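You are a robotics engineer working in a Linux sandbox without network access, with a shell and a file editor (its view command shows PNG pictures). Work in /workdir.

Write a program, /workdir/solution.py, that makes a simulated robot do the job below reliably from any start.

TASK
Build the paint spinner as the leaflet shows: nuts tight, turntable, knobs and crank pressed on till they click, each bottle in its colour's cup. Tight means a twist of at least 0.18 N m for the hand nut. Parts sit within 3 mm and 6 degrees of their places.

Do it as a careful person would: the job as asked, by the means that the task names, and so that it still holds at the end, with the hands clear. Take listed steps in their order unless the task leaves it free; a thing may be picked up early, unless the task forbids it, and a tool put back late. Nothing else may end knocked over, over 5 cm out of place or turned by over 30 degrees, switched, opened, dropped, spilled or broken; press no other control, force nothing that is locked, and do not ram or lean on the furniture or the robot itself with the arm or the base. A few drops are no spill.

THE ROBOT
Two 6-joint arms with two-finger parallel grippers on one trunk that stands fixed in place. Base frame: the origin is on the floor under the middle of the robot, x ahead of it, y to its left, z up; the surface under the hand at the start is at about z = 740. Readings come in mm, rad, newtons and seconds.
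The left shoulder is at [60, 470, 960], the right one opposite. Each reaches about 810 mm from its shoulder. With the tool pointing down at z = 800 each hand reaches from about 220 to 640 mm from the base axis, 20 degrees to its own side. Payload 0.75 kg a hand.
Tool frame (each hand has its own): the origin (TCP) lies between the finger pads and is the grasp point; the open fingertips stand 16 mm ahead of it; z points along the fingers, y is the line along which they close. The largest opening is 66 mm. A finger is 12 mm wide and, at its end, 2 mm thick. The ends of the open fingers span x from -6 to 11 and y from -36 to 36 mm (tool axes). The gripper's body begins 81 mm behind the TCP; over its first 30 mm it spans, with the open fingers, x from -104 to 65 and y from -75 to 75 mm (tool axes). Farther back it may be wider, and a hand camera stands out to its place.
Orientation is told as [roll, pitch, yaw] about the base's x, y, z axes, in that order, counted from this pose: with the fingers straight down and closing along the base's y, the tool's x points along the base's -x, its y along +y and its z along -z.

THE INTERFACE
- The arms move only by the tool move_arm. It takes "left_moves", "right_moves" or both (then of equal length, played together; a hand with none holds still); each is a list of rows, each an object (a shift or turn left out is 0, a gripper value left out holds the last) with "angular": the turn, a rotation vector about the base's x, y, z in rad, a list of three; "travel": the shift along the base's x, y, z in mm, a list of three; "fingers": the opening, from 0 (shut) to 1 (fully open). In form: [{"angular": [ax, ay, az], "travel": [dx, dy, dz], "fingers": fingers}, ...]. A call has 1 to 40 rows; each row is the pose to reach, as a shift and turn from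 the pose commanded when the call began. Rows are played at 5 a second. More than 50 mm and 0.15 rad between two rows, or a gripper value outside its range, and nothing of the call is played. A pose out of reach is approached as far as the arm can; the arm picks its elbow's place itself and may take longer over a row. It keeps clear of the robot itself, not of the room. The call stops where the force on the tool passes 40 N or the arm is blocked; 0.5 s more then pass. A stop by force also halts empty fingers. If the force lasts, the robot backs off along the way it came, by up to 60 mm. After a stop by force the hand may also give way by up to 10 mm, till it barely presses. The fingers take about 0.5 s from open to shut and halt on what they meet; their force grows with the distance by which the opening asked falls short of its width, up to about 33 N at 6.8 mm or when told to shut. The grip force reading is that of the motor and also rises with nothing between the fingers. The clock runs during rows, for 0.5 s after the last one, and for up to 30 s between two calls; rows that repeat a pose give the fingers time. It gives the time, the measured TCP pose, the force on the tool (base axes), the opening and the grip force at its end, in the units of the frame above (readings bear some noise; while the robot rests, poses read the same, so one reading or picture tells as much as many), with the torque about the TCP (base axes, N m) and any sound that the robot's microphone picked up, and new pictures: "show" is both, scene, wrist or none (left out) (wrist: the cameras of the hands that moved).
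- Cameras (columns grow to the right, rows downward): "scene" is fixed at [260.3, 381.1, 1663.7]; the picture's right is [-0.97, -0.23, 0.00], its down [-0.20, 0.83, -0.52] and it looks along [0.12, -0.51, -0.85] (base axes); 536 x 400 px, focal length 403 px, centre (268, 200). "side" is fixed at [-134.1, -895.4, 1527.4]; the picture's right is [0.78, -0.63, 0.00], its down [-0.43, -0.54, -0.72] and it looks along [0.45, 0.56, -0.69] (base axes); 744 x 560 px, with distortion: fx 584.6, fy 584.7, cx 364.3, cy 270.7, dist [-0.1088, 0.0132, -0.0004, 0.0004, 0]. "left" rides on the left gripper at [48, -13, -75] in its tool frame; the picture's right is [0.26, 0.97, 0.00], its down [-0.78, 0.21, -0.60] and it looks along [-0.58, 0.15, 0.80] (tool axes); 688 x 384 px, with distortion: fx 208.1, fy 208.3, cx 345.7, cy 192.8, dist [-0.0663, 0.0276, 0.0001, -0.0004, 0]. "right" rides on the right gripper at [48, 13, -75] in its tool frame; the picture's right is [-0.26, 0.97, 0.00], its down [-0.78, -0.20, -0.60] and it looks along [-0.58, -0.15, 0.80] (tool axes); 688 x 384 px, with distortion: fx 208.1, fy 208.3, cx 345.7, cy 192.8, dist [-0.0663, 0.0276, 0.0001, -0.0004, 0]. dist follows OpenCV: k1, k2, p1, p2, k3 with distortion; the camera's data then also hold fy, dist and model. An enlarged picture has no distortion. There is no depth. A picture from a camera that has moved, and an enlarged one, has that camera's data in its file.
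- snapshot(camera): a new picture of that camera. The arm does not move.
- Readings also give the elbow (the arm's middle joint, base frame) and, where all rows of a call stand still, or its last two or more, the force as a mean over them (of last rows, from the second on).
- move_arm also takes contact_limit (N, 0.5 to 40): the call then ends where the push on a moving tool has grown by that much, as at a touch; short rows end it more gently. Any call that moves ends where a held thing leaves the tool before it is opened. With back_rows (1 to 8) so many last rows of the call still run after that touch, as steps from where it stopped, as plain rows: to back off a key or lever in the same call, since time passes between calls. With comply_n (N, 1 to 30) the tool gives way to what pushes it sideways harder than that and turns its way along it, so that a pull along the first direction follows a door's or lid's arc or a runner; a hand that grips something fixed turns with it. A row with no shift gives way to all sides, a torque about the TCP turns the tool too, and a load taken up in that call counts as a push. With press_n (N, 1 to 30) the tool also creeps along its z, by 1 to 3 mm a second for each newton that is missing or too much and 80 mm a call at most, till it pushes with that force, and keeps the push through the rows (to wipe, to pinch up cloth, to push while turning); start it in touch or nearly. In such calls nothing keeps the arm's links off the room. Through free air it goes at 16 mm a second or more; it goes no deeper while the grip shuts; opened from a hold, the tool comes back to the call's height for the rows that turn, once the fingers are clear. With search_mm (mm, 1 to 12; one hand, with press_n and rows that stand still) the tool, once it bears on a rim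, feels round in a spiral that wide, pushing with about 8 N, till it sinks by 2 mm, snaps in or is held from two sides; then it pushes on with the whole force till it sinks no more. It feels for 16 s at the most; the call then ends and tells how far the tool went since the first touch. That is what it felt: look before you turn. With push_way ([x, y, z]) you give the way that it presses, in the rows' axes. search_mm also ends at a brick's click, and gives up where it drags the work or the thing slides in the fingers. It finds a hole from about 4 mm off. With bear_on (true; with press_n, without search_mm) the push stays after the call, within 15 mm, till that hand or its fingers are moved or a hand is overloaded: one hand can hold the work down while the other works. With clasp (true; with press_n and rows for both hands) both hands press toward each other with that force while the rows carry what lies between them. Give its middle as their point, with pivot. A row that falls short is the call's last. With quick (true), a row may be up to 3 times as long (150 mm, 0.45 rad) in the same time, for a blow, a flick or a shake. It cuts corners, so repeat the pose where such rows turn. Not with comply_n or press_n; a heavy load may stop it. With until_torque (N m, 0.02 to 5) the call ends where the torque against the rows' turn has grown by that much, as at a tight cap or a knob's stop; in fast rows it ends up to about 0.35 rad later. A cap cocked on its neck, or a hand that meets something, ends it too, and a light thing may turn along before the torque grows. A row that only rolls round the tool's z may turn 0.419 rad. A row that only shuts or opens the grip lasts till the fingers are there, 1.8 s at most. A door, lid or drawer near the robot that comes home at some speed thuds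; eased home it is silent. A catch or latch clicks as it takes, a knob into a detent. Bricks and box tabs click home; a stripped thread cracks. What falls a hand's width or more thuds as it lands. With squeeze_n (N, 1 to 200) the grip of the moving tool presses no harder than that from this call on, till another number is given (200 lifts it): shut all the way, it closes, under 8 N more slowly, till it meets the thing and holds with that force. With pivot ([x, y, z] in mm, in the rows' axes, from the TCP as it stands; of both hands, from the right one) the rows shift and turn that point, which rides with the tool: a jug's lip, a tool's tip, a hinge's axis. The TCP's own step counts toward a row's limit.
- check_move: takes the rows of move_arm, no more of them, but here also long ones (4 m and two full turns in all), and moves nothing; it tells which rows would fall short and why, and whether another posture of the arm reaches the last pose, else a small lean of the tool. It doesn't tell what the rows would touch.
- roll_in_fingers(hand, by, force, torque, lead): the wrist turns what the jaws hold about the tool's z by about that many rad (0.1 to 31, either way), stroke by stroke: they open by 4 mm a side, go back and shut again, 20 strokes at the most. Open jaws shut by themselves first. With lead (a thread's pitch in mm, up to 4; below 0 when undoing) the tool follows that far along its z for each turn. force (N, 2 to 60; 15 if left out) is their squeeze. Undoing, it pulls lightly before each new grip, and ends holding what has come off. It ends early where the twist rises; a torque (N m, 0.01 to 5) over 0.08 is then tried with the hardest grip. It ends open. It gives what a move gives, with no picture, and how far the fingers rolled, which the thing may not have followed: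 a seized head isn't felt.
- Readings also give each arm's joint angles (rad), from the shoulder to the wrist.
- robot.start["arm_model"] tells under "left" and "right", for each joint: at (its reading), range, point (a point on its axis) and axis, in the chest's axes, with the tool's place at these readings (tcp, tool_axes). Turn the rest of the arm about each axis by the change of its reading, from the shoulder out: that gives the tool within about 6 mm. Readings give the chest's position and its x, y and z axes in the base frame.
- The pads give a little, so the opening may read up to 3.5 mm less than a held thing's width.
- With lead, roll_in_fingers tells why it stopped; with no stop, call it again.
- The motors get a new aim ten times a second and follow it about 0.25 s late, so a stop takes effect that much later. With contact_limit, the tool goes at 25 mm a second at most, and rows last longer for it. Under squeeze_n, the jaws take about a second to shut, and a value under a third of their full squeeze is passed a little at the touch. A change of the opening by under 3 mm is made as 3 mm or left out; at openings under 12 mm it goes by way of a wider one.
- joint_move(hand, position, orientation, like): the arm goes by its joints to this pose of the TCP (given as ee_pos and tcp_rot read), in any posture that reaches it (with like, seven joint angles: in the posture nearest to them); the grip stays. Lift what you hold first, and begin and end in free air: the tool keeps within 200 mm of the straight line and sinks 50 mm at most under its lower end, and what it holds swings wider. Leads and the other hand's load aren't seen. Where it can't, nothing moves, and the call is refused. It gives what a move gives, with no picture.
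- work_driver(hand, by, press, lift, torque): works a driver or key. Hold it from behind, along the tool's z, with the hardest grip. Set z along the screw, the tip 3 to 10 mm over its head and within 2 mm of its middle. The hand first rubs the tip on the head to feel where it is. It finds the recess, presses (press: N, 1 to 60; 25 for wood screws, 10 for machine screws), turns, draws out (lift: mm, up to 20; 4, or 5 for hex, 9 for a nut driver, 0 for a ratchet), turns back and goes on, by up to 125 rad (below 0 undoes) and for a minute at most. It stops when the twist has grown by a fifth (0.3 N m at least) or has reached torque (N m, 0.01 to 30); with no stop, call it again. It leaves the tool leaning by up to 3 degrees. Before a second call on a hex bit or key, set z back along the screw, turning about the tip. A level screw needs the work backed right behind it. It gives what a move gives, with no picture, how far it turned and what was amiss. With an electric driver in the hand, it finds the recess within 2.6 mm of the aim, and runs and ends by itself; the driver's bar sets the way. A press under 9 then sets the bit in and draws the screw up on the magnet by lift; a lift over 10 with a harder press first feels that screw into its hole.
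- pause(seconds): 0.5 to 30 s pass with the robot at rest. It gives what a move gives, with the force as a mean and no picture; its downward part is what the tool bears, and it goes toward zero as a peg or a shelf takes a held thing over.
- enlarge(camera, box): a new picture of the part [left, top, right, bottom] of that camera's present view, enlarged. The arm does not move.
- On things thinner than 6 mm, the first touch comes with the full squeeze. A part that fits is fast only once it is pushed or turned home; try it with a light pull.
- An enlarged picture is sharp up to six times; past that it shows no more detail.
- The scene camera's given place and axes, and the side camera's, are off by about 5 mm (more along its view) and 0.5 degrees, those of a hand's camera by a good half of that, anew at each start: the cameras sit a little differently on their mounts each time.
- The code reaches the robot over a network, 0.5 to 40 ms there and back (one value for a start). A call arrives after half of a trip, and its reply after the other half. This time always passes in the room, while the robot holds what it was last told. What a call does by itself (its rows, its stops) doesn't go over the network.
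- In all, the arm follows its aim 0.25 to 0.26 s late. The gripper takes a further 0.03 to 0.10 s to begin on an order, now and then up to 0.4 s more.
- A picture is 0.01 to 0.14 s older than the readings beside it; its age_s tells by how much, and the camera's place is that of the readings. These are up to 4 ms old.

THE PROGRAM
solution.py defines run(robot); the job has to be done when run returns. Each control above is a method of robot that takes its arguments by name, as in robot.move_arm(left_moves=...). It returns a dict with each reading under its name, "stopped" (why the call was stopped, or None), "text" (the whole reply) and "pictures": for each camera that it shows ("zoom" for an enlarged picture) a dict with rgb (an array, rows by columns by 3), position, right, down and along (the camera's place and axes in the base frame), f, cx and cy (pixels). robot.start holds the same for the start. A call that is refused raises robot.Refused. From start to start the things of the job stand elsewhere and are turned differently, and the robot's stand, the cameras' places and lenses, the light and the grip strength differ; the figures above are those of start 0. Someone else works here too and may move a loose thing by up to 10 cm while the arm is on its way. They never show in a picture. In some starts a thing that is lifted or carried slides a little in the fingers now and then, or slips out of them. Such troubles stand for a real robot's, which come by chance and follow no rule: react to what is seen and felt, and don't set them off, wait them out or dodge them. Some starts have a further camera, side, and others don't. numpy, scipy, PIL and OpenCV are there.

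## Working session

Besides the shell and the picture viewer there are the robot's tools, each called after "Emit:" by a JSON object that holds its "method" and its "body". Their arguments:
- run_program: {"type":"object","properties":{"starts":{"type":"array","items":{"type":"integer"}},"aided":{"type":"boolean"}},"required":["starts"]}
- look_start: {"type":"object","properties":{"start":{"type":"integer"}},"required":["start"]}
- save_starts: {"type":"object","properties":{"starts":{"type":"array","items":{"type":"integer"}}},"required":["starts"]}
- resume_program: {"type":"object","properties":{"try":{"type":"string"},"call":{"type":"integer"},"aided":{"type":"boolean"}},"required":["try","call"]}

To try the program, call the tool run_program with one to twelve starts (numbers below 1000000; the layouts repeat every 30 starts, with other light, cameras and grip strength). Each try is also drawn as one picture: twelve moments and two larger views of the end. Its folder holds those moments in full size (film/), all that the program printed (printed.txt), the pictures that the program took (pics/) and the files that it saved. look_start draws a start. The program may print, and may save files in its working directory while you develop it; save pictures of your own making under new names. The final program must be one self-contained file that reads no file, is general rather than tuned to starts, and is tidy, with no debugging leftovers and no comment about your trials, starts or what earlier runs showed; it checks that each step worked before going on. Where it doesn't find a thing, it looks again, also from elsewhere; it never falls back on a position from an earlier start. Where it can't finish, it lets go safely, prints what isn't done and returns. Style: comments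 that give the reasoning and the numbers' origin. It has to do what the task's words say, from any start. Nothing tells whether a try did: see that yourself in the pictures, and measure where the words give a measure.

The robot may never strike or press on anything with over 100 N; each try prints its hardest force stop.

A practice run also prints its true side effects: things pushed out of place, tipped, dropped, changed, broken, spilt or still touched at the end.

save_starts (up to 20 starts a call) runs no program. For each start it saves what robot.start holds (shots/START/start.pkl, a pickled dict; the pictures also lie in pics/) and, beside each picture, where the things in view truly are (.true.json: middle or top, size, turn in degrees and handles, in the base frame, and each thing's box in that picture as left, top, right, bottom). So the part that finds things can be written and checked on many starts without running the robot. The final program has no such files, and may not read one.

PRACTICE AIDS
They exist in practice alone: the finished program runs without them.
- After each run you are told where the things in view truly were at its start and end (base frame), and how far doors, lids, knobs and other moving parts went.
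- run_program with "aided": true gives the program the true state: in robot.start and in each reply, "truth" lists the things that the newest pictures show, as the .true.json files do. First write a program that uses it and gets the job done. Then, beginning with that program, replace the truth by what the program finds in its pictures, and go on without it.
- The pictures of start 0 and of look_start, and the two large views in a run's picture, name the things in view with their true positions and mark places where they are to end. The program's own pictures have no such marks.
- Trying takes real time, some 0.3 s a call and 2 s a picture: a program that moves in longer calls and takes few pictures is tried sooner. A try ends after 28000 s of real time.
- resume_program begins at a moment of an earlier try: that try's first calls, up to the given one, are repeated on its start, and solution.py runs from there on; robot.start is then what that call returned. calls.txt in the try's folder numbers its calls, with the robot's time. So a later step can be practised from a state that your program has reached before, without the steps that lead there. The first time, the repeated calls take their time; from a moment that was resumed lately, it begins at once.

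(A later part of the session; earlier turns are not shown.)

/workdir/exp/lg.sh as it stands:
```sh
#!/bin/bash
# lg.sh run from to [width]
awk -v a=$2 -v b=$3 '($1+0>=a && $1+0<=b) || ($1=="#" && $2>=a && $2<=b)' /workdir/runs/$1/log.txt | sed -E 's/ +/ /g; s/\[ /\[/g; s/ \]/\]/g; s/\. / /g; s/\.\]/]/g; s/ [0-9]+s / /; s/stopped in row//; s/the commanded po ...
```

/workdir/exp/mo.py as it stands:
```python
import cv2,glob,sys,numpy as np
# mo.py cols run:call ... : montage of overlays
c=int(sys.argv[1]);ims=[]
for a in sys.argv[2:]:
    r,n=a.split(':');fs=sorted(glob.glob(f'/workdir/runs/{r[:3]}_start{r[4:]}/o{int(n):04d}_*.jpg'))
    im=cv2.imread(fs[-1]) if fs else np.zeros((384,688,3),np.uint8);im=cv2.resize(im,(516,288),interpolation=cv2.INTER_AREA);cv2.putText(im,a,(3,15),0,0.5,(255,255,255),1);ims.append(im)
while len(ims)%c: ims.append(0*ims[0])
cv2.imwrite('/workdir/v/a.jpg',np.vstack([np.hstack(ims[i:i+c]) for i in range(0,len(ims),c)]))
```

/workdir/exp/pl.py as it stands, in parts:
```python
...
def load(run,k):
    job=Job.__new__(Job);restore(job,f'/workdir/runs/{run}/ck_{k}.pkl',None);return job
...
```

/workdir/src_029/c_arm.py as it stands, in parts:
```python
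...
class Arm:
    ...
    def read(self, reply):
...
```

```bash
cd /workdir && awk '/CHECKPOINT 8$/,/CHECKPOINT 13$/' runs/029_start350/log.txt | grep '^#' | cut -c1-190 | head -120
```

```text
# 950 1628s CHECKPOINT 8
# 955 1642s see guard inspect 0.99 d [ 0.17 -0.06  0.  ] [-0.84 -1.63 -0.51] at [550.63 295.59 744.86] tilt 0.21
# 955 1642s plan guard 0.43 left 0.11 22.06 [-12.15 -71.39  37.12] None
# 958 1646s see guard grasp 0.93 d [0.11 0.09 0.07] [0.48 0.29 0.54] at [551.09 295.85 745.43] tilt 0.21
# 968 1657s see guard check_load 0.83 d [-0.02 -0.28  2.12] [-4.8   0.61  0.68] at [545.44 297.45 771.55] tilt 0.42
# 972 1664s see base see_host 0.86 d [-0.03 -0.19 -0.3 ] [ 0.72 -1.25 -0.19]
# 972 1664s see bridge see_rider 0.00 d [0. 0. 0.] [0. 0. 0.] at [533.94 -96.8  783.13] tilt 0.07
# 973 1664s see guard check_load 0.93 d [ 0.04  0.14 -0.02] [ 0.05 -0.02 -0.3 ] at [501.19  -8.41 847.46] tilt 0.26
# 976 1667s see guard check_load 0.92 d [0.03 0.02 0.  ] [ 0.11  0.02 -0.13] at [526.49 -51.17 827.96] tilt 0.35
# 977 1669s over [ 0.15 -0.61 26.34] [ 0.19 -0.    0.01]
# 982 1674s see guard check_load 0.91 d [-0.28 -0.79 -0.07] [ 0.24 -0.35  1.2 ] at [522.85 -52.54 795.64] tilt 0.59
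# 983 1674s see spindle see_rider 0.90 d [ -0.1    0.03 -18.  ] [0.66 1.01 1.04] at [524.82 -51.77 750.27] tilt 0.11
# 983 1674s collar [ 1.32 -1.61  0.52] [ 0.88 -2.13  0.  ] [6.12 4.12 6.2 ]
# 993 1687s sunk [-0.64 -1.29  0.37]
# 994 1687s see guard check_load 0.82 d [-1.91 -4.19  1.1 ] [1.46 0.36 5.95] at [525.43 -53.62 797.36] tilt 6.06
# 995 1687s see spindle see_rider 0.87 d [-0.08 -0.06 13.5 ] [-0.33  0.53  0.55] at [524.48 -51.24 750.82] tilt 0.14
# 995 1687s collar [ 1.98  1.72 -0.43] [ 2.33  2.1  -0.  ] [7.37 7.5  6.2 ]
# 997 1690s see guard check_load 0.81 d [ 2.51  4.34 -1.62] [-2.01 -1.52 -6.18] at [523.82 -51.81 795.39] tilt 1.02
# 1005 1700s sunk [-1.39 -0.61 -1.45]
# 1006 1700s see guard check_load 0.85 d [-3.34 -5.85  2.74] [2.49 2.3  8.38] at [525.19 -49.41 796.91] tilt 7.58
# 1007 1700s see spindle see_rider 0.89 d [-0.02 -0.05 -0.  ] [-0.09  0.29 -0.16] at [524.39 -50.95 750.67] tilt 0.12
# 1007 1700s collar [-1.72  0.43 -0.32] [-1.45  0.7   0.  ] [3.81 5.94 6.2 ]
# 1009 1702s see guard check_load 0.84 d [ 2.82  6.15 -1.15] [-2.24 -0.66 -8.42] at [523.49 -48.21 799.6 ] tilt 0.13
# 1017 1712s sunk [ 0.7  -1.41  2.82]
# 1018 1712s see guard check_load 0.91 d [-0.88 -2.02  0.29] [0.72 0.33 2.84] at [525.38 -51.78 795.88] tilt 3.07
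# 1019 1712s see spindle see_rider 0.89 d [-0.05 -0.03 -4.5 ] [-0.13  0.05 -0.08] at [524.26 -50.9  750.58] tilt 0.11
# 1019 1712s collar [0.48 1.34 0.69] [-0.1   0.69  0.  ] [5.19 6.5  6.2 ]
# 1021 1714s see guard check_load 0.85 d [ 0.85  1.94 -0.58] [-0.63 -0.35 -2.82] at [522.9  -50.81 801.5 ] tilt 0.06
# 1028 1722s sunk [ 0.73  0.   -0.19]
# 1028 1722s insert: won't go on
# 1029 1724s mishap won't go on
# 1031 1726s see guard check_load 0.92 d [0.4  0.27 0.  ] [-0.17  0.18 -0.32] at [520.11 -48.64 817.  ] tilt 0.51
# 1034 1732s see base find_base_again 0.68 d [-0.07  0.17  0.3 ] [ 0.28  0.3  -1.26]
# 1038 1740s see base see_host 0.84 d [ 0.   -0.52 -0.25] [-0.02 -2.45 -0.72]
# 1038 1740s see bridge see_rider 0.00 d [0. 0. 0.] [0. 0. 0.] at [534.09 -97.03 782.56] tilt 0.43
# 1039 1740s see guard check_load 0.92 d [0.01 0.11 0.04] [-0.08  0.1  -0.11] at [498.3   -7.39 843.76] tilt 0.76
# 1042 1743s see guard check_load 0.95 d [ 0.   -0.01 -0.01] [ 0.04 -0.03 -0.05] at [521.22 -51.67 823.99] tilt 0.48
# 1047 1749s over [-2.06  0.17 23.53] [-0.13  0.16  0.06]
# 1052 1755s see guard check_load 0.90 d [-0.06 -0.32 -0.21] [ 0.07 -0.59  0.34] at [523.69 -53.04 795.53] tilt 0.51
# 1053 1755s see spindle see_rider 0.90 d [-0.06  0.06 -4.5 ] [0.76 0.55 1.45] at [525.25 -52.5  750.  ] tilt 0.38
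# 1053 1755s collar [ 0.92 -0.98  0.36] [ 0.61 -1.35  0.  ] [5.94 4.97 6.2 ]
# 1060 1764s sunk [ 2.46 -1.58  2.75]
# 1061 1764s see guard check_load 0.86 d [-1.69 -3.77  1.45] [1.44 1.06 5.23] at [528.53 -53.48 797.01] tilt 5.31
# 1062 1764s see spindle see_rider 0.89 d [-0.03 -0.03 -9.  ] [-0.39  0.7   0.26] at [524.86 -51.8  750.26] tilt 0.47
# 1062 1764s collar [ 0.55  4.36 -0.35] [0.84 4.66 0.  ] [6.06 9.99 6.2 ]
# 1064 1766s see guard check_load 0.85 d [ 1.64  3.12 -0.76] [-1.24 -0.36 -4.3 ] at [525.92 -51.87 795.82] tilt 0.92
# 1072 1776s sunk [-0.22  0.19 -0.6 ]
# 1073 1776s see guard check_load 0.76 d [ 0.7  -1.63 -0.65] [ 0.16 -0.66  2.03] at [524.18 -52.   790.98] tilt 3.29
# 1074 1776s see spindle see_rider 0.88 d [  0.01   0.04 -13.5 ] [-0.1   0.22  0.18] at [524.76 -51.58 750.44] tilt 0.39
# 1074 1776s collar [ 0.65 -0.35  5.34] [-4.41 -6.09  0.  ] [1.47 0.58 6.2 ]
# 1078 1781s seen on seat 0.57 [-0.37  0.34  2.74] [-0.18 -0.12 -0.12] [0.57]
# 1078 1781s CHECKPOINT 9
# 1083 1791s see turntable inspect 0.92 d [-0.31  0.13 -0.05] [-2.82 -1.93  2.39] at [528.48 127.58 745.42] tilt 0.52
# 1083 1791s plan turntable 1.99 left 0.11 40.00 [ 1.04  6.5  21.9 ] None
# 1086 1797s see turntable grasp 0.95 d [-0.21 -0.15 -2.7 ] [ 0.48 -0.05  0.28] at [528.87 127.61 745.95] tilt 0.36
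# 1096 1808s see turntable check_load 0.92 d [ 0.12  0.02 -0.03] [-1.12  0.56  1.2 ] at [524.35 130.01 769.42] tilt 1.04
# 1102 1818s see base see_host 0.46 d [-0.   -0.66  1.55] [-1.53  5.72  3.4 ]
# 1102 1818s see spindle see_rider 0.84 d [ 0.1  -0.04  0.  ] [-1.44 -2.74 -0.97] at [520.54 -48.62 752.87] tilt 1.12
# 1103 1818s see turntable check_load 0.72 d [-0.22  0.03 -0.  ] [ 0.03 -0.13  0.02] at [409.42 -53.6  849.39] tilt 0.94
# 1108 1827s see turntable check_load 0.70 d [ 0.02 -0.13  0.  ] [-0.09  0.21  0.21] at [520.52 -49.54 836.29] tilt 1.42
# 1110 1829s over [ 0.41 -0.5  12.84] [ 0.09 -0.26  0.09]
# 1112 1832s sunk 7.59 [ 1.06 -1.78]
# 1113 1838s searched -1.05
# 1114 1838s see turntable check_load 0.63 d [ 0.03 -0.02  0.  ] [ 0.09 -0.18 -0.17] at [524.59 -51.58 805.48] tilt 1.43
# 1118 1843s pressed [ 13.46 -12.69  20.11] 1
# 1124 1849s seen on seat 0.53 [ 2.54 -0.16 -1.04] [ 0.82 -0.38  1.58] [0.53]
# 1124 1849s CHECKPOINT 10
# 1127 1854s see dish inspect 0.94 d [ 0.22  0.12 -0.12] [ 1.2  -0.38  0.28] at [301.84 336.15 743.44] tilt 5.96
# 1127 1854s plan dish 0.39 left 5.96 45.00 [59.22 -2.86 18.99] None
# 1130 1860s see dish grasp 0.93 d [-0.76 -0.05 -2.63] [-0.27 -1.48 -1.02] at [301.57 334.66 742.42] tilt 6.72
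# 1137 1868s see dish check_load 0.95 d [-4.83  2.79 -1.35] [0.68 2.11 2.09] at [298.03 338.68 772.4 ] tilt 11.90
# 1144 1882s see base see_host 0.60 d [-0.37 -0.72 -1.03] [ 1.38  3.72 -2.09]
# 1144 1882s see turntable see_rider 0.81 d [-0.08 -0.01 -0.  ] [ 4.04 -6.24 -1.35] at [525.11 -50.73 803.1 ] tilt 1.88
# 1145 1882s see dish check_load 0.90 d [ 0.13  0.02 -0.02] [-0.04  0.03 -0.27] at [537.42 -77.55 857.38] tilt 12.66
# 1148 1885s see dish check_load 0.88 d [-0.08 -0.04  0.  ] [ 0.03 -0.    0.15] at [523.44 -50.01 842.02] tilt 10.99
# 1154 1893s over [-1.76  1.75  3.92] [0.49 0.35 0.54]
# 1157 1895s see dish check_load 0.95 d [ 0.08  0.03 -0.04] [-0.13 -0.1  -0.15] at [523.97 -51.54 815.19] tilt 11.16
# 1160 1899s seen on seat 0.91 [-1.29 -0.61 -0.1 ] [ 0.24  1.17 -0.12] [0.91 0.87 0.68 0.35]
# 1160 1899s CHECKPOINT 11
# 1165 1916s see knob inspect 0.95 d [ 0.55 -0.5   1.69] [1.68 2.03 1.49] at [283.53  92.05 744.81] tilt 13.21
# 1165 1916s plan knob 3.28 left 13.21 10.00 [ 2.24 -1.43 22.8 ] [303.99  96.   746.  ]
# 1170 1934s see knob grasp 0.98 d [-0.02  0.1  -2.76] [-0.95 -3.85 -0.45] at [282.58  88.19 744.36] tilt 13.11
# 1176 1941s see knob check_load 0.98 d [0.06 0.22 0.02] [0.22 0.57 0.67] at [283.46  88.41 773.27] tilt 12.80
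# 1189 1971s see knob inspect 0.96 d [ 0.88 -0.2   0.04] [0.85 3.8  1.5 ] at [304.39  99.97 748.06] tilt 0.75
# 1189 1971s plan knob 0.61 right 0.09 20.00 [ 0.01 -2.67 23.77] None
# 1192 1974s see knob grasp 0.97 d [0.13 0.02 1.1 ] [-0.48 -0.31 -0.03] at [303.88  99.6  747.76] tilt 0.21
# 1201 1984s see knob check_load 0.92 d [ 0.03 -0.14  0.  ] [ 1.65 -0.99  0.33] at [304.3   97.64 773.9 ] tilt 0.28
# 1207 1994s see base see_host 0.72 d [0.61 1.8  0.04] [-3.19  0.84 -0.23]
# 1207 1994s see turntable see_rider 0.85 d [-0.02 -0.07 -0.  ] [0.07 0.43 0.75] at [523.65 -50.04 804.14] tilt 0.18
# 1208 1994s see knob check_load 0.91 d [-0.14 -0.02 -0.  ] [0.5  0.44 0.23] at [ 425.86 -106.3   839.34] tilt 1.84
# 1212 1998s see knob check_load 0.92 d [ 0.08 -0.13 -0.  ] [ 0.21  0.22 -0.14] at [524.61 -48.89 845.56] tilt 1.25
# 1216 2002s over [ 0.6   0.25 20.97] [ 0.25 -0.05 -0.01]
# 1218 2005s sunk 13.68 [1.2  0.67]
# 1219 2016s searched 7.09
# 1220 2016s see knob check_load 0.82 d [-0.15  0.01 -0.  ] [ 0.69  0.38 -1.11] at [525.41 -49.17 815.82] tilt 0.30
# 1224 2021s pressed [ 1.32  1.65 17.01] 1
# 1230 2027s seen on seat 0.94 [-0.02 -1.23 -0.33] [-0.09 -0.04 -0.02] [0.94]
# 1230 2027s CHECKPOINT 12
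# 1234 2032s see crank inspect 0.89 d [-1.75  3.18 -2.12] [-4.15  0.22  0.13] at [ 597.02 -431.65  742.98] tilt 0.35
# 1234 2032s plan crank 0.56 right 0.03 10.00 [ 2.57  0.   18.3 ] None
# 1237 2036s see crank grasp 0.81 d [ 0.02 -0.02  0.77] [ 0.46 -0.02  0.11] at [ 596.97 -431.6   744.55] tilt 0.04
# 1246 2047s see crank check_load 0.81 d [ 0.82  0.69 -3.26] [ 1.25  1.19 -0.9 ] at [ 597.62 -432.05  770.39] tilt 0.93
# 1250 2055s see base see_host 0.66 d [-0.23 -0.07 -0.01] [-1.28 -0.29 -1.37]
# 1250 2055s see crank gear see_rider 0.85 d [0.08 0.02 0.97] [0.27 0.8  0.13] at [ 550.   -167.23  749.92] tilt 0.20
# 1251 2055s see crank check_load 0.77 d [4.16 0.76 3.1 ] [ 0.55 -0.13 -1.2 ] at [ 520.47 -187.54  863.41] tilt 4.36
# 1254 2058s see crank check_load 0.78 d [ 1.54 -0.73  0.03] [0.23 1.05 1.32] at [ 549.35 -164.87  829.16] tilt 1.73
# 1260 2066s over [ 0.57 -1.8   6.32] [-0.07  0.32 -0.13]
# 1262 2068s sunk -2.48 [ 0.85 -0.4 ]
# 1266 2073s pressed [-0.12  0.66 24.08] 2
# 1273 2081s seen on seat 0.86 [ 0.63 -0.18 -0.05] [ 0.25 -0.21  1.6 ] [0.86]
# 1273 2081s CHECKPOINT 13
```

```bash
cd /workdir && grep 'found' runs/029_start341/log.txt | cut -c1-120; awk '/CHECKPOINT 12$/,/CHECKPOINT 14$/' runs/029_start341/log.txt | grep '^#' | cut -c1-190 | head -30
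```

```text
# 156 244s found guard [655.97  10.41 766.05] 4.10
# 156 244s found bridge [ 279.33 -727.21  761.18] 2.55
# 156 244s found dish [368.02 117.77 752.68] 0.50
# 156 244s found crank gear [ 420.98 -592.43  776.42] 0.52
# 156 244s found double gear [ 305.35 -559.78  762.63] 1.08
# 156 244s found turntable [ 574.49 -153.15  753.88] 0.75
# 156 244s found knob [402.9  -44.01 757.04] 0.85
# 156 244s found spindle [ 295.23 -189.18  758.64] 93.21
# 156 244s found crank [ 186.19 -640.8   753.93] 1.60
# 156 244s found nut [ 196.69 -542.12  749.87] 3.29
# 156 244s found nut [298.97 -48.45 751.8 ] 5.03
# 156 244s found blue bottle [ 322.58 -673.32  783.13] 0.25
# 156 244s found red bottle [ 511.43 -716.82  781.04] 0.61
# 156 244s found yellow bottle [ 421.68 -693.02  784.1 ] 0.15
# 156 244s found spacer [ 466.26 -155.1   762.53] 1.64
# 156 244s found spacer [ 238.78 -482.95  764.27] 2.23
# 156 244s found grip [ 250.69 -643.63  759.58] 0.82
# 1081 1845s CHECKPOINT 12
# 1085 1853s see crank inspect 0.90 d [-3.2  -4.02 -1.52] [-0.19  1.72 -0.53] at [ 174.19 -635.36  742.57] tilt 6.73
# 1085 1853s mishap is out of reach
# 1090 1867s see base find_base_again 0.88 d [ 0.26  0.06 -0.02] [ 0.32  0.1  -1.07]
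# 1093 1874s see crank inspect 0.93 d [-2.8   0.21  0.64] [-0.36 -0.47 -0.6 ] at [ 172.87 -634.89  745.04] tilt 2.87
# 1093 1874s mishap is out of reach
# 1098 1888s see base find_base_again 0.86 d [ 0.02 -0.01  0.02] [0.11 0.33 0.02]
# 1101 1895s see crank inspect 0.92 d [-3.13  0.48 -1.06] [-0.07 -1.11 -0.3 ] at [ 172.91 -635.22  745.12] tilt 3.16
# 1101 1895s mishap is out of reach
# 1106 1909s see base find_base_again 0.86 d [ 0.01 -0.01  0.02] [-0.37 -0.15  0.21]
# 1109 1916s see crank inspect 0.81 d [-3.6  -4.67  1.3 ] [ 0.19 -0.78 -1.19] at [ 173.26 -635.18  744.17] tilt 5.91
# 1109 1916s mishap is out of reach
# 1114 1930s see base find_base_again 0.87 d [-0.03  0.01 -0.04] [ 0.6   0.08 -0.08]
# 1117 1937s see crank inspect 0.91 d [-4.3  -4.65  0.51] [ 0.87 -1.08 -2.66] at [ 173.87 -635.21  742.72] tilt 6.35
# 1117 1937s mishap is out of reach
# 1122 1951s see base find_base_again 0.87 d [-0.01 -0.01 -0.03] [-0.19 -0.33 -0.03]
# 1125 1958s see crank inspect 0.90 d [-4.2  -5.26  0.35] [ 0.9  -1.25 -3.17] at [ 173.91 -635.45  742.19] tilt 6.75
# 1125 1958s mishap is out of reach
# 1130 1971s see base find_base_again 0.86 d [ 0.01 -0.01  0.01] [-0.19  0.18  0.08]
# 1133 1978s see crank inspect 0.93 d [-2.94  0.86  0.73] [-0.33 -0.51 -0.04] at [ 172.63 -634.96  745.35] tilt 3.13
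# 1133 1978s mishap is out of reach
# 1138 1991s see base find_base_again 0.86 d [-0.    0.01  0.07] [ 0.22  0.2  -0.29]
# 1141 1999s see crank inspect 0.87 d [-4.03 -5.41  0.39] [ 1.22 -0.93 -3.23] at [ 174.09 -635.11  742.11] tilt 6.77
# 1141 1999s mishap is out of reach
# 1146 2012s see base find_base_again 0.86 d [ 0.01  0.02 -0.06] [-0.2  -0.1   0.08]
# 1149 2019s see crank inspect 0.93 d [-0.48 -0.74  1.85] [ 0.05 -0.1   0.02] at [ 173.19 -634.29  745.  ] tilt 0.90
# 1149 2019s mishap is out of reach
# 1154 2032s see base find_base_again 0.87 d [-0.03 -0.   -0.02] [-0.03 -0.36 -0.04]
# 1157 2040s see crank inspect 0.82 d [-4.58 -6.48 -1.38] [ 1.15 -1.37 -3.4 ] at [ 174.17 -635.5   741.98] tilt 7.95
# 1157 2040s mishap is out of reach
```

```bash
cd /workdir && exp/lg.sh 029_start350 1064 1080 230 40; rm -f v/a.jpg; python3 exp/mo.py 2 029_350:1073 029_350:1074 029_350:1078 029_350:1102; grep -h -B0 'seen on seat' runs/02[0-9]_start*/log.txt | wc -l; for f in runs/01[7-9]_start*/log.txt runs/02[0-9]_start*/log.txt; do awk -v f=$f '/CHECKPOINT/{c=$NF} /seen on seat/{if(c==8)print substr(f,6,13),$7,$8,$9,$10,$11,$12}' $f; done | sort -k2 | head -20
```

```text
# 1064 see guard check_load 0.85 d [1.64 3.12 -0.76] [-1.24 -0.36 -4.3] at [525.92 -51.87 795.82] tilt 0.92
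1065 l approach<lower_guard r3 [-3 2.3 -2.8] p[454.2 -28.9 830.5] F[7 -7 -2] M[0.04 0.08 -0.05] w2.5 g28 
1066 l approach<lower_guard r1 [3.6 -0.9 14.9] p[454.5 -30.7 838.5] F[0 -2 -3] M[-0.02 -0.02 0.04] w2.5 g28 
1067 l approach<lower_guard r4 [-3 5.5 -38.6] p[454.5 -28.2 828] F[3 -4 4] M[-0.06 -0.12 0.02] w2.5 g28 
1068 l approach<lower_guard r2 [2.3 -8.4 45.2] p[456.6 -30.7 847.1] F[1 -0 -4] M[-0.06 0.04 0.01] w2.5 g28 
1069 l approach<lower_guard r6 [-5 4.9 -47.1] p[453.9 -29.1 832.5] F[0 -0 -0] M[0.06 0.07 -0.03] w2.5 g28 
1070 l sink<lower_guard r5 [5.5 -1.8 -2.1] p[457.8 -32.7 831.4] F[-2 2 0] M[0.04 0.06 0] w2.5 g28 
1071 l sink<lower_guard r5 [-4.6 5.2 -12.3] p[455.3 -29.5 823.3] F[-0 1 2] M[-0.16 -0.18 -0.1] w2.5 g28 
1072 l sink<lower_guard r4 [0.5 -0.3 -0.5] p[455.1 -29.8 822.7] F[3 -5 10] M[0.25 -0.24 -0.13] w2.5 g28 
# 1072 sunk [-0.22 0.19 -0.6]
# 1073 see guard check_load 0.76 d [0.7 -1.63 -0.65] [0.16 -0.66 2.03] at [524.18 -52 790.98] tilt 3.29
# 1074 see spindle see_rider 0.88 d [0.01 0.04 -13.5] [-0.1 0.22 0.18] at [524.76 -51.58 750.44] tilt 0.39
# 1074 collar [0.65 -0.35 5.34] [-4.41 -6.09 0] [1.47 0.58 6.2]
1075 l fingers<let_go r1 [0 0 0] p[454.8 -29 821.2] F[1 -2 3] M[0 -0.05 -0.05] w15.4 g0 
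1076 l let_go<insert r6 [-5 -0.7 48.6] p[448 -22.9 837.2] F[2 -2 -3] M[-0.03 -0.13 -0.02] w15.4 g0 
1077 l let_go<insert r4 [4.9 -7.8 14.8] p[452.7 -30.6 851.2] F[2 -3 -1] M[0.08 0.04 -0.01] w15.7 g0 
# 1078 seen on seat 0.57 [-0.37 0.34 2.74] [-0.18 -0.12 -0.12] [0.57]
# 1078 CHECKPOINT 9
1079 l travel<look_from_above r1 [-1 1.5 8.3] p[452.1 -30.8 857.7] F[0 -0 -3] M[-0.05 -0.09 -0.02] w15.7 g0 
1080 l swing_to<travel r12 [-95.8 130.3 -15.6] p[353.4 94.1 863.9] F[3 -4 -1] M[0.03 0.01 -0.04] w66.1 g0 
1321
026_start302/ 0.20 [-0.38 0.97 4.89] [-0.13 0.01
026_start302/ 0.27 [-0.49 0.69 1.17] [-0.38 -0.64
019_start82/l 0.32 [-0.47 -0.71 1.03] [-0.71 0.48
019_start82/l 0.42 [0.65 1.11 6.5 ] [-0.22
018_start66/l 0.50 [1.7 0.1 0.95] [ 0.23
029_start350/ 0.57 [-0.37 0.34 2.74] [-0.18 -0.12
020_start156/ 0.77 [-0.43 1.55 -0.09] [0.22 0.04
029_start336/ 0.78 [ 0.12 -0.84 0.42] [0.06
019_start126/ 0.80 [ 0.62 -0.28 0.52] [0.19
019_start96/l 0.80 [-0.09 -0.5 0.57] [0. 0.07
024_start216/ 0.81 [0.03 0.3 0.7 ] [0.03
020_start111/ 0.83 [ 0.21 -0.92 -0.32] [-0.12
019_start92/l 0.83 [-0.02 0.11 -0.01] [0.15 0.15
018_start57/l 0.84 [-1.24 0.75 0.39] [-0.03 -0.01
018_start81/l 0.85 [ 0.58 -0.61 -0.17] [0.19
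029_start332/ 0.85 [0.92 0.63 0.16] [0.22 0.25
029_start351/ 0.86 [-0.47 -1.55 -0.44] [ 0.09
029_start345/ 0.87 [ 1.59 -0.24 -0.51] [0.19
018_start80/l 0.88 [ 1.07 -0.42 -0.16] [
019_start78/l 0.90 [ 0.4 -0.69 0. ]
```

View /workdir/v/a.jpg

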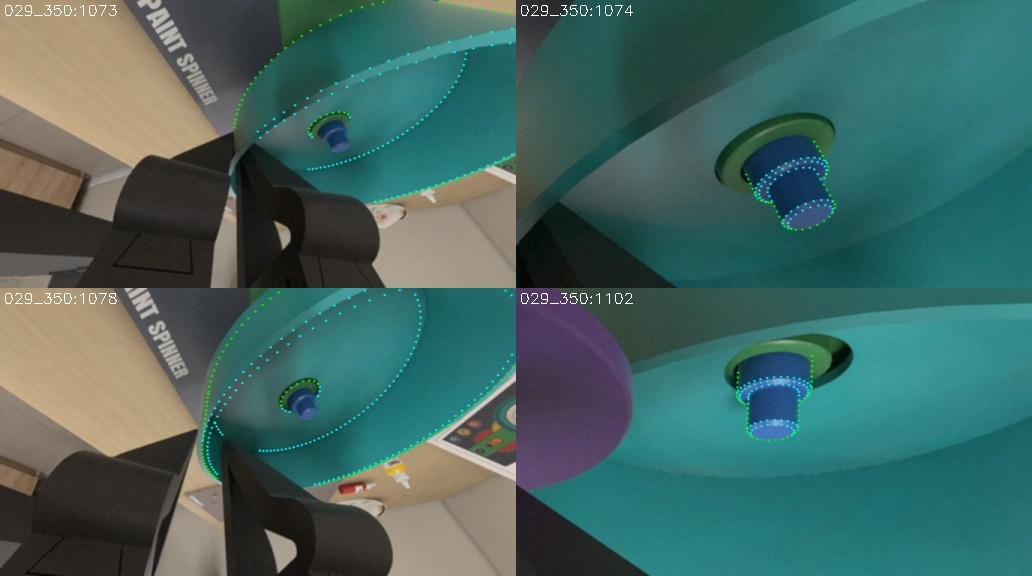

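```bash
cd /workdir && cat > exp/s3.py <<'E'
import re,glob,collections,numpy as np
D=collections.defaultdict(list)
for f in sorted(glob.glob('runs/01[7-9]_start*/log.txt')+glob.glob('runs/02[0-9]_start*/log.txt')):
    c=None
    for l in open(f):
        if 'CHECKPOINT' in l: c=int(l.split()[-1])
        m=re.match(r'# (\d+) \S+ seen on seat (\S+) \[(.*?)\] \[(.*?)\]',l)
        if m: D[c].append((float(m[2]),f[5:8]+'_'+f.split('start')[1].split('/')[0]+':'+m[1],float(m[3].split()[2])))
for c in sorted(D):
    a=sorted(D[c]);print(c,len(a),'med %.2f'%np.median([x[0] for x in a]),'<.7: %d'%sum(x[0]<.7 for x in a),' '.join('%.2f/%s/%.1f'%x for x in a[:9] if x[0]<0.72))
E
python3 exp/s3.py; cat src/d_see.py | sed -n 100,267p
```

```text
                self.maps["hsv"] = cv2.split(cv2.cvtColor(self.rgb * self.arm.balance, cv2.COLOR_RGB2HSV))
            self.maps[name] = colour_match(name, *self.maps["hsv"]).astype(np.float32)
        return self.maps[name]

    def note_wood(self):
        """Balances the camera's colours by the table's, over all views so far."""
        rgb = self.rgb[::4, ::4]
        h, s, v = cv2.split(cv2.cvtColor(rgb / 255, cv2.COLOR_RGB2HSV))
        wood = (h > 22) & (h < 60) & (s > 0.25) & (s < 0.65) & (v > 0.3)
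        if wood.mean() > 0.05:
            self.arm.woods.append(np.median(rgb[wood], axis=0))
            self.arm.balance = (WOOD / np.median(self.arm.woods, axis=0) / 255).astype(np.float32)

    def colours_at(self, names, uv):
        """The match with each point's own colour; the points run along the first axis."""
        values = np.zeros(uv.shape[:-1], np.float32)
        for name in set(names):
            values[names == name] = sample(self.colour(name), uv[names == name])
        return values


class Edges:
    """The points of a shape's edges that a view shows, with their normals in the picture."""

    def __init__(self, view, shape, M, others=(), spacing=5.0):
        eye = apply(inv(M), view.eye)
        X, along, outward, names = shape.edges(eye, spacing / view.scale(M[:3, 3]))
        uv = view.project(apply(M, X))
        keep = view.shows(uv)
        self.share = keep.mean()                # of the edges, those in the picture and past the fingers
        far = np.linalg.norm(X - eye, axis=1)
        keep[keep] = shape.hit(eye, unit(X[keep] - eye)) > far[keep] - 0.6
        for other, N in others:
            keep[keep] = other.hit(apply(inv(N), view.eye), view.rays(uv[keep]) @ N[:3, :3]) > far[keep] - 1.5
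        self.X, self.uv, self.names = apply(M, X[keep]), uv[keep], names[keep]
        self.normal = unit(view.project(self.X + along[keep] @ M[:3, :3].T * 0.1) - self.uv)[:, ::-1] * (1, -1)
        out = view.project(self.X + outward[keep] @ M[:3, :3].T * 0.1) - self.uv
        self.normal *= np.where((out * self.normal).sum(1) < 0, -1, 1)[:, None]
        beside = view.rays(self.uv + 1.5 * self.normal) @ M[:3, :3]
        self.outline = outward[keep].any(1) & (self.names != "steel") & (shape.hit(eye, beside, self.names) == np.inf)

    def across(self, steps):
        return self.uv[:, None] + self.normal[:, None] * np.asarray(steps)[None, :, None]

    def along_grain(self, view, uv):
        """From 1 where the picture has an edge of each point's direction to -1 across it."""
        x, y = self.normal.T
        return np.einsum("n...k,nk->n...", sample(view.grain(), uv), np.c_[x * x - y * y, 2 * x * y])

    def by_colour(self, view, reach):
        """How far out along each normal the shape's colour ends, and how clearly."""
        steps = np.arange(-reach - 3, reach + 4)
        uv = self.across(steps)
        total = np.cumsum(view.colours_at(self.names, uv), axis=1)
        drop = (2 * total[:, 3:-3] - total[:, :-6] - total[:, 6:]) / 3 * view.shows(uv[:, 3:-3], 0)
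        best = (drop * np.exp(-(steps[3:-3] / reach) ** 2)).argmax(1)
        return steps[best + 3] + 0.5, ramp(drop[np.arange(len(best)), best], 0.15, 0.6) * self.outline

    def by_gradient(self, view, reach):
        """How far along each normal the nearest clear edge lies, to a fraction of a pixel."""
        steps = np.arange(-reach - 1, reach + 1.1, 0.5)
        values = sample(view.rgb, self.across(steps))
        slope = np.linalg.norm(values[:, 2:] - values[:, :-2], axis=2)
        slope /= np.sqrt((values[:, 1:-1].mean(2) + 15) / 120)      # an edge in the dark is fainter
        a, b, c = slope[:, :-2], slope[:, 1:-1], slope[:, 2:]
        merit = ((b >= c) & (b > a)) * np.minimum(b, 25) * np.exp(-1.4 * (steps[2:-2] / reach) ** 2)
        best = np.arange(len(b)), merit.argmax(1)
        a, b, c = a[best], b[best], c[best]
        found = steps[best[1] + 2] + 0.25 * (a - c) / np.minimum(a - 2 * b + c, -1e-6) * (merit[best] > 0)
        return found, ramp(b, 2, 10) * (merit[best] > 0)

    def slopes(self, view, origin):
        """Pixels along the normals for each rad about the origin and each mm."""
        X = (self.X - view.eye) @ view.pose[:3, :3]
        G = np.c_[self.normal, -(self.normal * X[:, :2]).sum(1) / X[:, 2]] * view.f / X[:, 2:] @ view.pose[:3, :3].T
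        return np.c_[np.cross(self.X - origin, G), G]


def moved(M, d):
    """M turned about its own origin and shifted, both in the base's axes."""
    return pose(rot(d[:3]) @ M[:3, :3], M[:3, 3] + d[3:])


def difference(M, N):
    return np.r_[rotvec(M[:3, :3] @ N[:3, :3].T), M[:3, 3] - N[:3, 3]]


def belief(turn, place, axes=np.eye(3), pivot=(0, 0, 0)):
    """The information in a guess with these standard deviations about and along the axes, which
    pass through a pivot at that offset from the shape's origin."""
    A = adjoint(pose(None, -np.array(pivot))).T @ np.kron(np.eye(2), axes)
    return A @ np.diag(1 / np.r_[np.broadcast_to(turn, 3), np.broadcast_to(place, 3)] ** 2.0) @ A.T


COARSE, FINE = (24, 12, 6), (4, 3, 2)       # reaches of the search in pixels, round by round


def fit(views, shape, M, prior, rounds=COARSE + FINE, others=(), guess=None):
    """The pose that lays the shape's edges on the pictures', and the information in it.
    Long reaches go by colour, which has few false edges; short ones by the sharper gradient."""
    guess, information = M if guess is None else guess, np.zeros((6, 6))
    for reach in rounds:
        rows = []
        for view in views:
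            edges = Edges(view, shape, M, others)
            if len(edges.X) >= 8:
                found, weight = (edges.by_colour if reach > 4 else edges.by_gradient)(view, reach)
                # The shapes are good to 0.15 mm, and neighbouring points err alike: count 40 at most.
                noise = np.hypot(0.22 * reach, 0.15 * view.scale(M[:3, 3]))
                rows.append(np.c_[edges.slopes(view, M[:3, 3]), found,
                                  weight / max(weight.sum() / 40, 1) / noise ** 2])
        if not rows:
            break
        rows = np.concatenate(rows)
        J, found, weight = rows[:, :6], rows[:, 6], rows[:, 7]
        d, pull = np.zeros(6), prior @ difference(M, guess)
        for width in reach * np.array([1, 0.6, 0.4, 0.4]):
            w = weight / (1 + ((found - J @ d) / width) ** 2) ** 2
            information = J.T @ (J * w[:, None])
            d = np.linalg.solve(information + prior, J.T @ (w * found) - pull)
        M = moved(M, d)
    return M, information


def agreement(view, shape, M, others=()):
    """The shares of the edges that the picture bears out, of the outline at which the colour
    ends, and of the shape that is in view."""
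    edges = Edges(view, shape, M, others)
    if edges.outline.sum() < 6:
        return 0.0, 0.0, 0.0
    slack = np.clip(0.45 * view.scale(M[:3, 3]), 0.9, 2.5)
    found, weight = edges.by_gradient(view, 3)
    inner, outer = view.colours_at(edges.names, edges.across([-1.2 - slack, 1.2 + slack]))[edges.outline].T
    borne_out = (abs(found) < slack) * (weight > 0) * ramp(edges.along_grain(view, edges.uv), 0, 0.5)
    return np.mean(borne_out), np.mean(inner - outer), edges.share


def swing_into_place(view, shape, M, angle):
    """Tries turns of the camera up to this angle, and moves the shape to where its colours fit best."""
    edges = Edges(view, shape, M, spacing=9)
    if edges.outline.sum() < 6:
        return M
    gap = max(0.12 * angle * view.f, 2)
    rays, names = view.rays(edges.across([-gap, gap]))[edges.outline], edges.names[edges.outline]
    x, y, z = np.meshgrid(*(np.linspace(-angle, angle, n) for n in (15, 15, 5)))
    sight = swing(view.pose[:3, 2], unit(M[:3, 3] - view.eye)) @ view.pose[:3, :3]
    turns = Rotation.from_rotvec(np.c_[x.ravel(), y.ravel(), z.ravel()] @ sight.T).as_matrix()
    uv = view.project(view.eye + 100 * np.einsum("tij,nkj->ntki", turns, rays))
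    match = view.colours_at(names, uv)
    best = turns[((match[..., 0] - match[..., 1]) * view.shows(uv).all(-1)).sum(0).argmax()]
    return pose(best, view.eye - best @ view.eye) @ M


def slide_into_place(view, shape, M, reach):
    """Slides the shape across the picture by up to reach mm, at its own height, to where its
    edges and colours fit best. Returns how well they do, and the pose."""
    middle = apply(M, shape.middle)
    edges = Edges(view, shape, M, spacing=max(3, shape.size * view.scale(middle) / 25))
    if edges.outline.sum() < 8:
        return 0, M
    count = min(int(reach * view.scale(middle) / 1.5) + 1, 20)
    steps = np.stack(np.meshgrid(*[np.arange(-count, count + 1) * 1.5] * 2), -1).reshape(-1, 2)
    uv = edges.uv[:, None] + steps
    shown, outline = view.shows(uv), edges.outline
    inner, outer = (view.colours_at(edges.names[outline], uv[outline] + k * edges.normal[outline, None]) for k in (-2, 2))
    merit = ((edges.along_grain(view, uv) * shown).mean(0) + 0.5 * ((inner - outer) * shown[outline]).mean(0))
    target = view.at_height(view.project(middle) + steps[merit.argmax()], middle[2])
    return merit.max() * min(edges.share + 0.4, 1), moved(M, np.r_[0, 0, 0, target - middle])Traceback (most recent call last):
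  File "/workdir/exp/s3.py", line 9, in <module>
    for c in sorted(D):
             ~~~~~~^^^
TypeError: '<' not supported between instances of 'NoneType' and 'int'
```

```bash
cd /workdir && sed -i 's/    c=None/    c=-1/' exp/s3.py && python3 exp/s3.py; cat src/g_find.py
```

```text
-1 3 med 0.82 <.7: 0 
0 86 med 0.83 <.7: 2 0.23/020_108:152/-0.2 0.67/020_156:172/2.3 0.71/029_353:161/0.7
1 81 med 0.94 <.7: 0 
2 75 med 0.74 <.7: 15 0.55/029_348:240/0.2 0.61/019_143:209/1.4 0.63/019_92:222/8.4 0.63/029_350:312/-0.1 0.64/017_40:203/2.1 0.64/020_97:219/0.9 0.66/019_63:219/1.4 0.66/024_153:219/0.2 0.67/020_108:237/-0.1
3 81 med 0.87 <.7: 5 0.11/018_66:244/21.6 0.12/018_66:248/53.8 0.54/020_156:308/2.2 0.61/029_345:246/26.9 0.67/018_80:253/1.7
4 79 med 0.84 <.7: 12 0.16/018_83:330/-0.5 0.19/018_83:334/53.8 0.60/029_348:313/1.0 0.61/019_126:305/1.0 0.64/019_143:306/2.6 0.64/019_63:289/0.7 0.64/029_336:307/0.6 0.65/019_78:306/0.1 0.65/029_343:341/27.8
5 74 med 0.88 <.7: 4 0.40/018_70:311/-0.7 0.65/017_35:335/1.1 0.68/019_74:347/0.8 0.69/018_55:326/0.2 0.70/018_66:383/0.6
6 72 med 0.85 <.7: 1 0.65/020_112:383/0.4 0.70/018_66:421/0.4 0.70/029_353:413/-0.2
7 71 med 0.84 <.7: 7 0.09/018_66:617/-1.0 0.10/018_66:621/11.1 0.52/019_126:576/0.8 0.61/029_353:629/0.4 0.67/024_103:681/-0.1 0.68/020_173:622/-0.6 0.69/018_70:807/-0.2 0.70/018_55:672/-0.0 0.70/024_130:662/-0.5
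8 73 med 0.94 <.7: 6 0.20/026_302:916/4.9 0.27/026_302:920/1.2 0.32/019_82:1020/1.0 0.42/019_82:1024/6.5 0.50/018_66:847/0.9 0.57/029_350:1078/2.7
9 70 med 0.90 <.7: 1 0.53/029_350:1124/-1.0
10 69 med 0.92 <.7: 0 
11 68 med 0.96 <.7: 2 0.66/029_348:1103/-0.1 0.68/018_66:986/1.4
12 67 med 0.86 <.7: 0 
13 72 med 0.81 <.7: 7 0.20/018_66:1109/0.8 0.26/017_49:1161/-0.4 0.29/018_66:1105/-0.3 0.48/020_109:1109/0.4 0.52/017_49:1165/5.2 0.63/019_126:1396/0.9 0.63/020_60:1267/0.6 0.71/020_173:1345/-0.7
14 68 med 0.73 <.7: 24 0.41/029_348:1230/1.7 0.56/019_96:1439/0.0 0.57/017_43:1169/0.4 0.57/018_66:1280/0.7 0.58/019_63:1503/-0.9 0.58/020_108:1358/0.1 0.61/029_353:1440/0.6 0.63/017_40:1254/0.4 0.63/019_71:1240/0.6
15 68 med 0.77 <.7: 16 0.59/020_173:1432/-0.6 0.60/024_91:1236/0.5 0.63/017_31:1186/0.5 0.63/017_45:1098/0.3 0.64/026_311:1195/0.0 0.65/019_71:1281/-0.2 0.65/024_105:1046/0.5 0.66/017_47:1503/1.6 0.66/020_156:1813/1.3
16 67 med 0.75 <.7: 18 0.59/018_56:1243/0.1 0.60/019_71:1315/0.0 0.60/029_353:1516/-0.8 0.61/017_31:1218/-0.2 0.61/020_173:1472/-0.2 0.62/029_345:1134/1.1 0.63/024_130:1330/-0.2 0.64/026_311:1231/-0.2 0.65/018_70:1403/-0.3


# ---------------------------------------------------------------------------------------------
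# Finding the parts.
# ---------------------------------------------------------------------------------------------

def resting_belief(tilt, height=3.0):
    """What is known of a part on the table before it is seen: nearly level, and about how high."""
    return belief((tilt, tilt, 0.5), (15, 15, height))


def merit_of(views, shape, M, others=(), in_view=0.6):
    """How well the views bear a part's pose out: about 0.8 where it is right, under 0.5 elsewhere,
    and less where a smaller share of it than in_view is in the pictures."""
    edges, colours, shares = np.array([agreement(view, shape, M, others) for view in views]).T
    weight = 0.25 if {"black", "white", "plate"} & set(shape.cone_colours) else 0.5      # glare and the mats confuse these
    return ((1 - weight) * edges + weight * np.minimum(1.3 * colours, 1)) @ shares / max(shares.sum(), in_view)


def best_phase(views, shape, M, others=()):
    """A gear's pose, turned about its axis to where its teeth are."""
    turns = [M @ pose(rz(2 * np.pi * k / 8 / shape.tooth_count)) for k in range(-4, 4)]
    return max(turns, key=lambda N: sum(agreement(view, shape, N, others)[0] for view in views))


def sharpen(views, shape, M, prior, others=()):
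    """Fits a part that is within a few mm of its pose, first in pictures in which it is small."""
    guess = M
    for pixels_a_mm in (0.8, 1.6, 3.5, 9):
        small = [view.shrunk(int(round(view.scale(M[:3, 3]) / pixels_a_mm))) for view in views]
        if shape.tooth_count and pixels_a_mm == 1.6:
            M = best_phase(small, shape, M, others)
            guess = guess @ pose(rz(heading((inv(guess) @ M)[:3, 0])))
        M = fit(small, shape, M, prior, (3, 3), others, guess)[0]
    return M


def best_of(tried, count):
    """The poses with the highest scores, from pairs of score and pose."""
    return [M for _, M in sorted(tried, key=lambda pair: -pair[0])[:count]]


def cocked(M):
    """The poses of a part that lies with one side on something."""
    return [M @ pose(rot(angle * axis)) for angle in (0.25, 0.45, 0.65) for axis in SPINS[::2, :3, 0]]


def recognise(view, kind, place, reach, fallen=False):
    """The merit of the best pose for this kind of part within reach of a place, and that pose."""
    shape, rests = SHAPES[kind], []
    small = view.shrunk(int(round(view.scale(place) / np.clip(40 / shape.size, 0.6, 1.5))))

    def best_fit(poses, prior):
        tried = []
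        for R in np.array(poses)[:, :3, :3]:
            middle = view.at_height(view.project(place), MAT - 2 - ((shape.points - shape.middle) @ R[2]).min())
            tried.append(slide_into_place(small, shape, pose(R, middle - R @ shape.middle), reach))
        fits = [sharpen([view], shape, M, prior) for M in best_of(tried, 3)]
        return max(((merit_of([view], shape, M), M) for M in fits), key=lambda t: t[0])

    for rest in RESTS[kind]:
        if rest in (0, 180) and kind not in NOT_ROUND:
            yaws = np.arange(4) * np.pi / 2 / shape.tooth_count if shape.tooth_count else [0]
        else:
            yaws = np.radians(np.arange(0, 360, 5 if kind == "bridge" else 45 if rest == 35 else 15))
        rests += [resting(kind, rest, yaw, place) for yaw in yaws]
    found = best_fit(rests, resting_belief(0.12))
    if fallen and found[0] < 0.65:
        return max(found, best_fit(cocked(found[1]), resting_belief(0.2, 5)), key=lambda t: t[0])
    return found


def hollowness(view, part):
    """Which end of the crank's grip a view shows (0 for its foot), and how dark that end's middle
    is beside its rim; None if it shows neither well."""
    eye, length = apply(inv(part.M), view.eye), 2 * part.shape.middle[2]
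    end = UPWARD * length * (eye[2] > length / 2)
    uv = view.project(apply(part.M, end + np.multiply.outer((1.5, 2.8, 5.6, 6.2), SPINS[:, :3, 0])))
    if abs(unit(eye - end)[2]) < 0.5 or view.shows(uv).mean() < 0.7:
        return None
    middle, rim = np.median(sample(view.rgb, uv).reshape(2, -1), axis=1)
    return end[2], middle / rim


def views_of(views, X, size, count):
    """Those of the views that show a place best: all round it, large and from above."""
    ring = X + size / 2 * np.array([rz(a)[:, 0] for a in np.arange(8) * np.pi / 4] + [0 * UPWARD])
    worth = [view.shows(view.project(ring)).mean() ** 3 * view.scale(X) * unit(view.eye - X)[2] for view in views]
    return [views[k] for k in np.argsort(worth)[::-1][:count] if worth[k] > 0.3 * max(worth)]


def blobs(share, kind):
    """The middles of the patches on a colour's chart that have about the size of this kind."""
    size, width = SHAPES[kind].size, np.ptp(SHAPES[kind].points[:, 1])
    mask = cv2.morphologyEx((share > 0.4).astype(np.uint8), cv2.MORPH_OPEN, np.ones((int(width / 6 / CELL) + 1,) * 2))
    found = []
    for outline in cv2.findContours(mask, cv2.RETR_EXTERNAL, cv2.CHAIN_APPROX_NONE)[0]:
        (column, row), sides, _ = cv2.minAreaRect(outline)
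        short, long = (np.sort(sides) + 1) * CELL
        if short > 0.4 * width and long < 1.3 * size + 20 and (size < 90 or long > size / 2):
            middle = np.r_[MAP_CORNER + np.array([row, column]) * CELL, CHART_HEIGHT]
            found.append((cv2.contourArea(outline) * CELL ** 2 / size ** 2, middle))
    return [middle for _, middle in sorted(found, key=lambda f: -f[0])[:12]]


def find_parts(views, chart, kinds, base, known, fallen=False):
    """Recognises parts of these kinds, the largest first, apart from the known things' points.
    Those that may have fallen are also looked for in cocked poses."""
    found = []
    ground = np.maximum(chart["wood"] + chart["mat"], footprint(base.points)).astype(np.float32)
    ground_round = lambda size: cv2.blur(ground, (int(size / CELL),) * 2)
    for kind in sorted(set(kinds), key=lambda kind: (-np.ptp(SHAPES[kind].points[:, :2], axis=0).prod(), kind)):
        taken = distance_to(np.any([footprint(X) for X in known + [part.points for part in found]], axis=0)) < 3
        shape, tried = SHAPES[kind], []
        for place in blobs(chart[shape.colour] * (~taken & (ground_round(240) > 0.15)), kind):
            if ground_round(shape.size + 60)[cells(place)] < 0.25:      # a drawing on the leaflet
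                continue
            best = views_of(views, place, shape.size + 10, 3)
            for first in best[:2]:
                M = recognise(first, kind, place, 8 + shape.size / 5, fallen)[1]
                merits = [merit_of([view], shape, sharpen([view], shape, M, belief(0.03, 2))) for view in best]
                tried.append((np.mean(merits) - 0.1 / len(merits), M))
            for view in best:
                view.maps.clear()
        fresh = []
        for merit, M in sorted(tried, key=lambda t: -t[0]):
            part = Part(kind, M)
            apart = not taken[cells(part.middle)] and all(np.linalg.norm(part.middle - other.middle) > 15 for other in fresh)
            if merit > 0.45 and apart:
                fresh.append(part)
        found += fresh[:kinds.count(kind)]
    return found
```

```bash
cd /workdir && cat > exp/s4.py <<'E'
import re,glob,pickle,numpy as np,collections
rows=[]
for d in sorted(glob.glob('runs/024_start*')+glob.glob('runs/029_start*')+glob.glob('runs/020_start*')):
    try: L=pickle.load(open(d+'/log.pkl','rb'))
    except Exception: continue
    lines=open(d+'/log.txt').read().split('\n');c=-1;prev=None
    for l in lines:
        if 'CHECKPOINT' in l: c=int(l.split()[-1])
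        m=re.match(r'(\d+) \S+ ([lr]) (\S+) r\d+ .*? p\[(.*?)\]',l)
        if not m: continue
        p=np.array(m[4].split(),float);n=int(m[1]);side={'l':'left','r':'right'}[m[2]]
        if m[3]=='let_go<insert' and prev[0].startswith('fingers'):
            q=L[n-2][2][side+'_joint angles'];rows.append((q[3],np.linalg.norm((p-prev[1])[:2]),c,d[5:],n,q[1]))
        prev=(m[3],p)
a=np.array([r[:3] for r in rows])
for lo,hi in((0,.55),(.55,.65),(.65,.75),(.75,.85),(.85,1),(1,1.2),(1.2,1.5),(1.5,3)):
    k=(a[:,0]>=lo)&(a[:,0]<hi);print(lo,hi,k.sum(),np.percentile(a[k,1],[50,75,90,100]).round(1))
for r in sorted(r for r in rows if r[2]==8): print('%.2f %.1f'%r[:2],r[3],r[4],end=' | ')
E
python3 exp/s4.py
```

```text
0 0.55 1 [6.5 6.5 6.5 6.5]
0.55 0.65 4 [ 8.7 13.3 13.7 13.9]
0.65 0.75 19 [ 1.7  4.5  7.  13.9]
0.75 0.85 58 [ 1.6  2.8  5.1 14.1]
0.85 1 108 [ 1.7  3.4  7.5 15.7]
1 1.2 73 [ 0.9  1.7  3.2 13.7]
1.2 1.5 118 [ 1.1  2.   3.7 14.1]
1.5 3 212 [ 1.1  1.7  2.7 13.3]
0.42 6.5 029_start337 843 | 0.59 2.5 024_start94 786 | 0.61 4.3 024_start164 1036 | 0.71 4.5 020_start156 1390 | 0.72 4.5 024_start216 1108 | 0.73 5.3 029_start336 1086 | 0.74 4.7 020_start111 983 | 0.80 9.1 029_start350 1076 | 0.81 3.7 020_start108 1089 | 0.83 5.0 029_start353 1077 | 0.84 4.3 029_start351 959 | 0.84 4.7 029_start348 975 | 0.84 2.7 024_start263 1388 | 0.84 3.2 020_start173 1108 | 0.87 6.6 020_start109 877 | 0.87 3.0 024_start103 910 | 0.88 6.6 029_start343 864 | 0.90 4.3 020_start112 887 | 0.91 4.0 029_start332 979 | 0.92 5.3 024_start130 907 | 1.03 1.2 020_start97 1006 | 1.21 3.7 020_start104 944 | 1.31 2.2 024_start98 901 | 1.33 6.3 020_start99 911 | 1.37 2.3 029_start339 906 | 1.42 4.5 020_start93 1101 | 1.46 3.8 024_start102 739 | 1.47 4.5 024_start153 1134 | 1.61 4.1 024_start95 875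 | 1.71 4.5 029_start345 825 | 1.75 4.1 024_start105 780 | 1.86 5.2 024_start91 953 | 1.94 2.7 029_start341 965 | 1.96 4.7 020_start60 1040 | 1.98 3.8 029_start330 1069 | 
```

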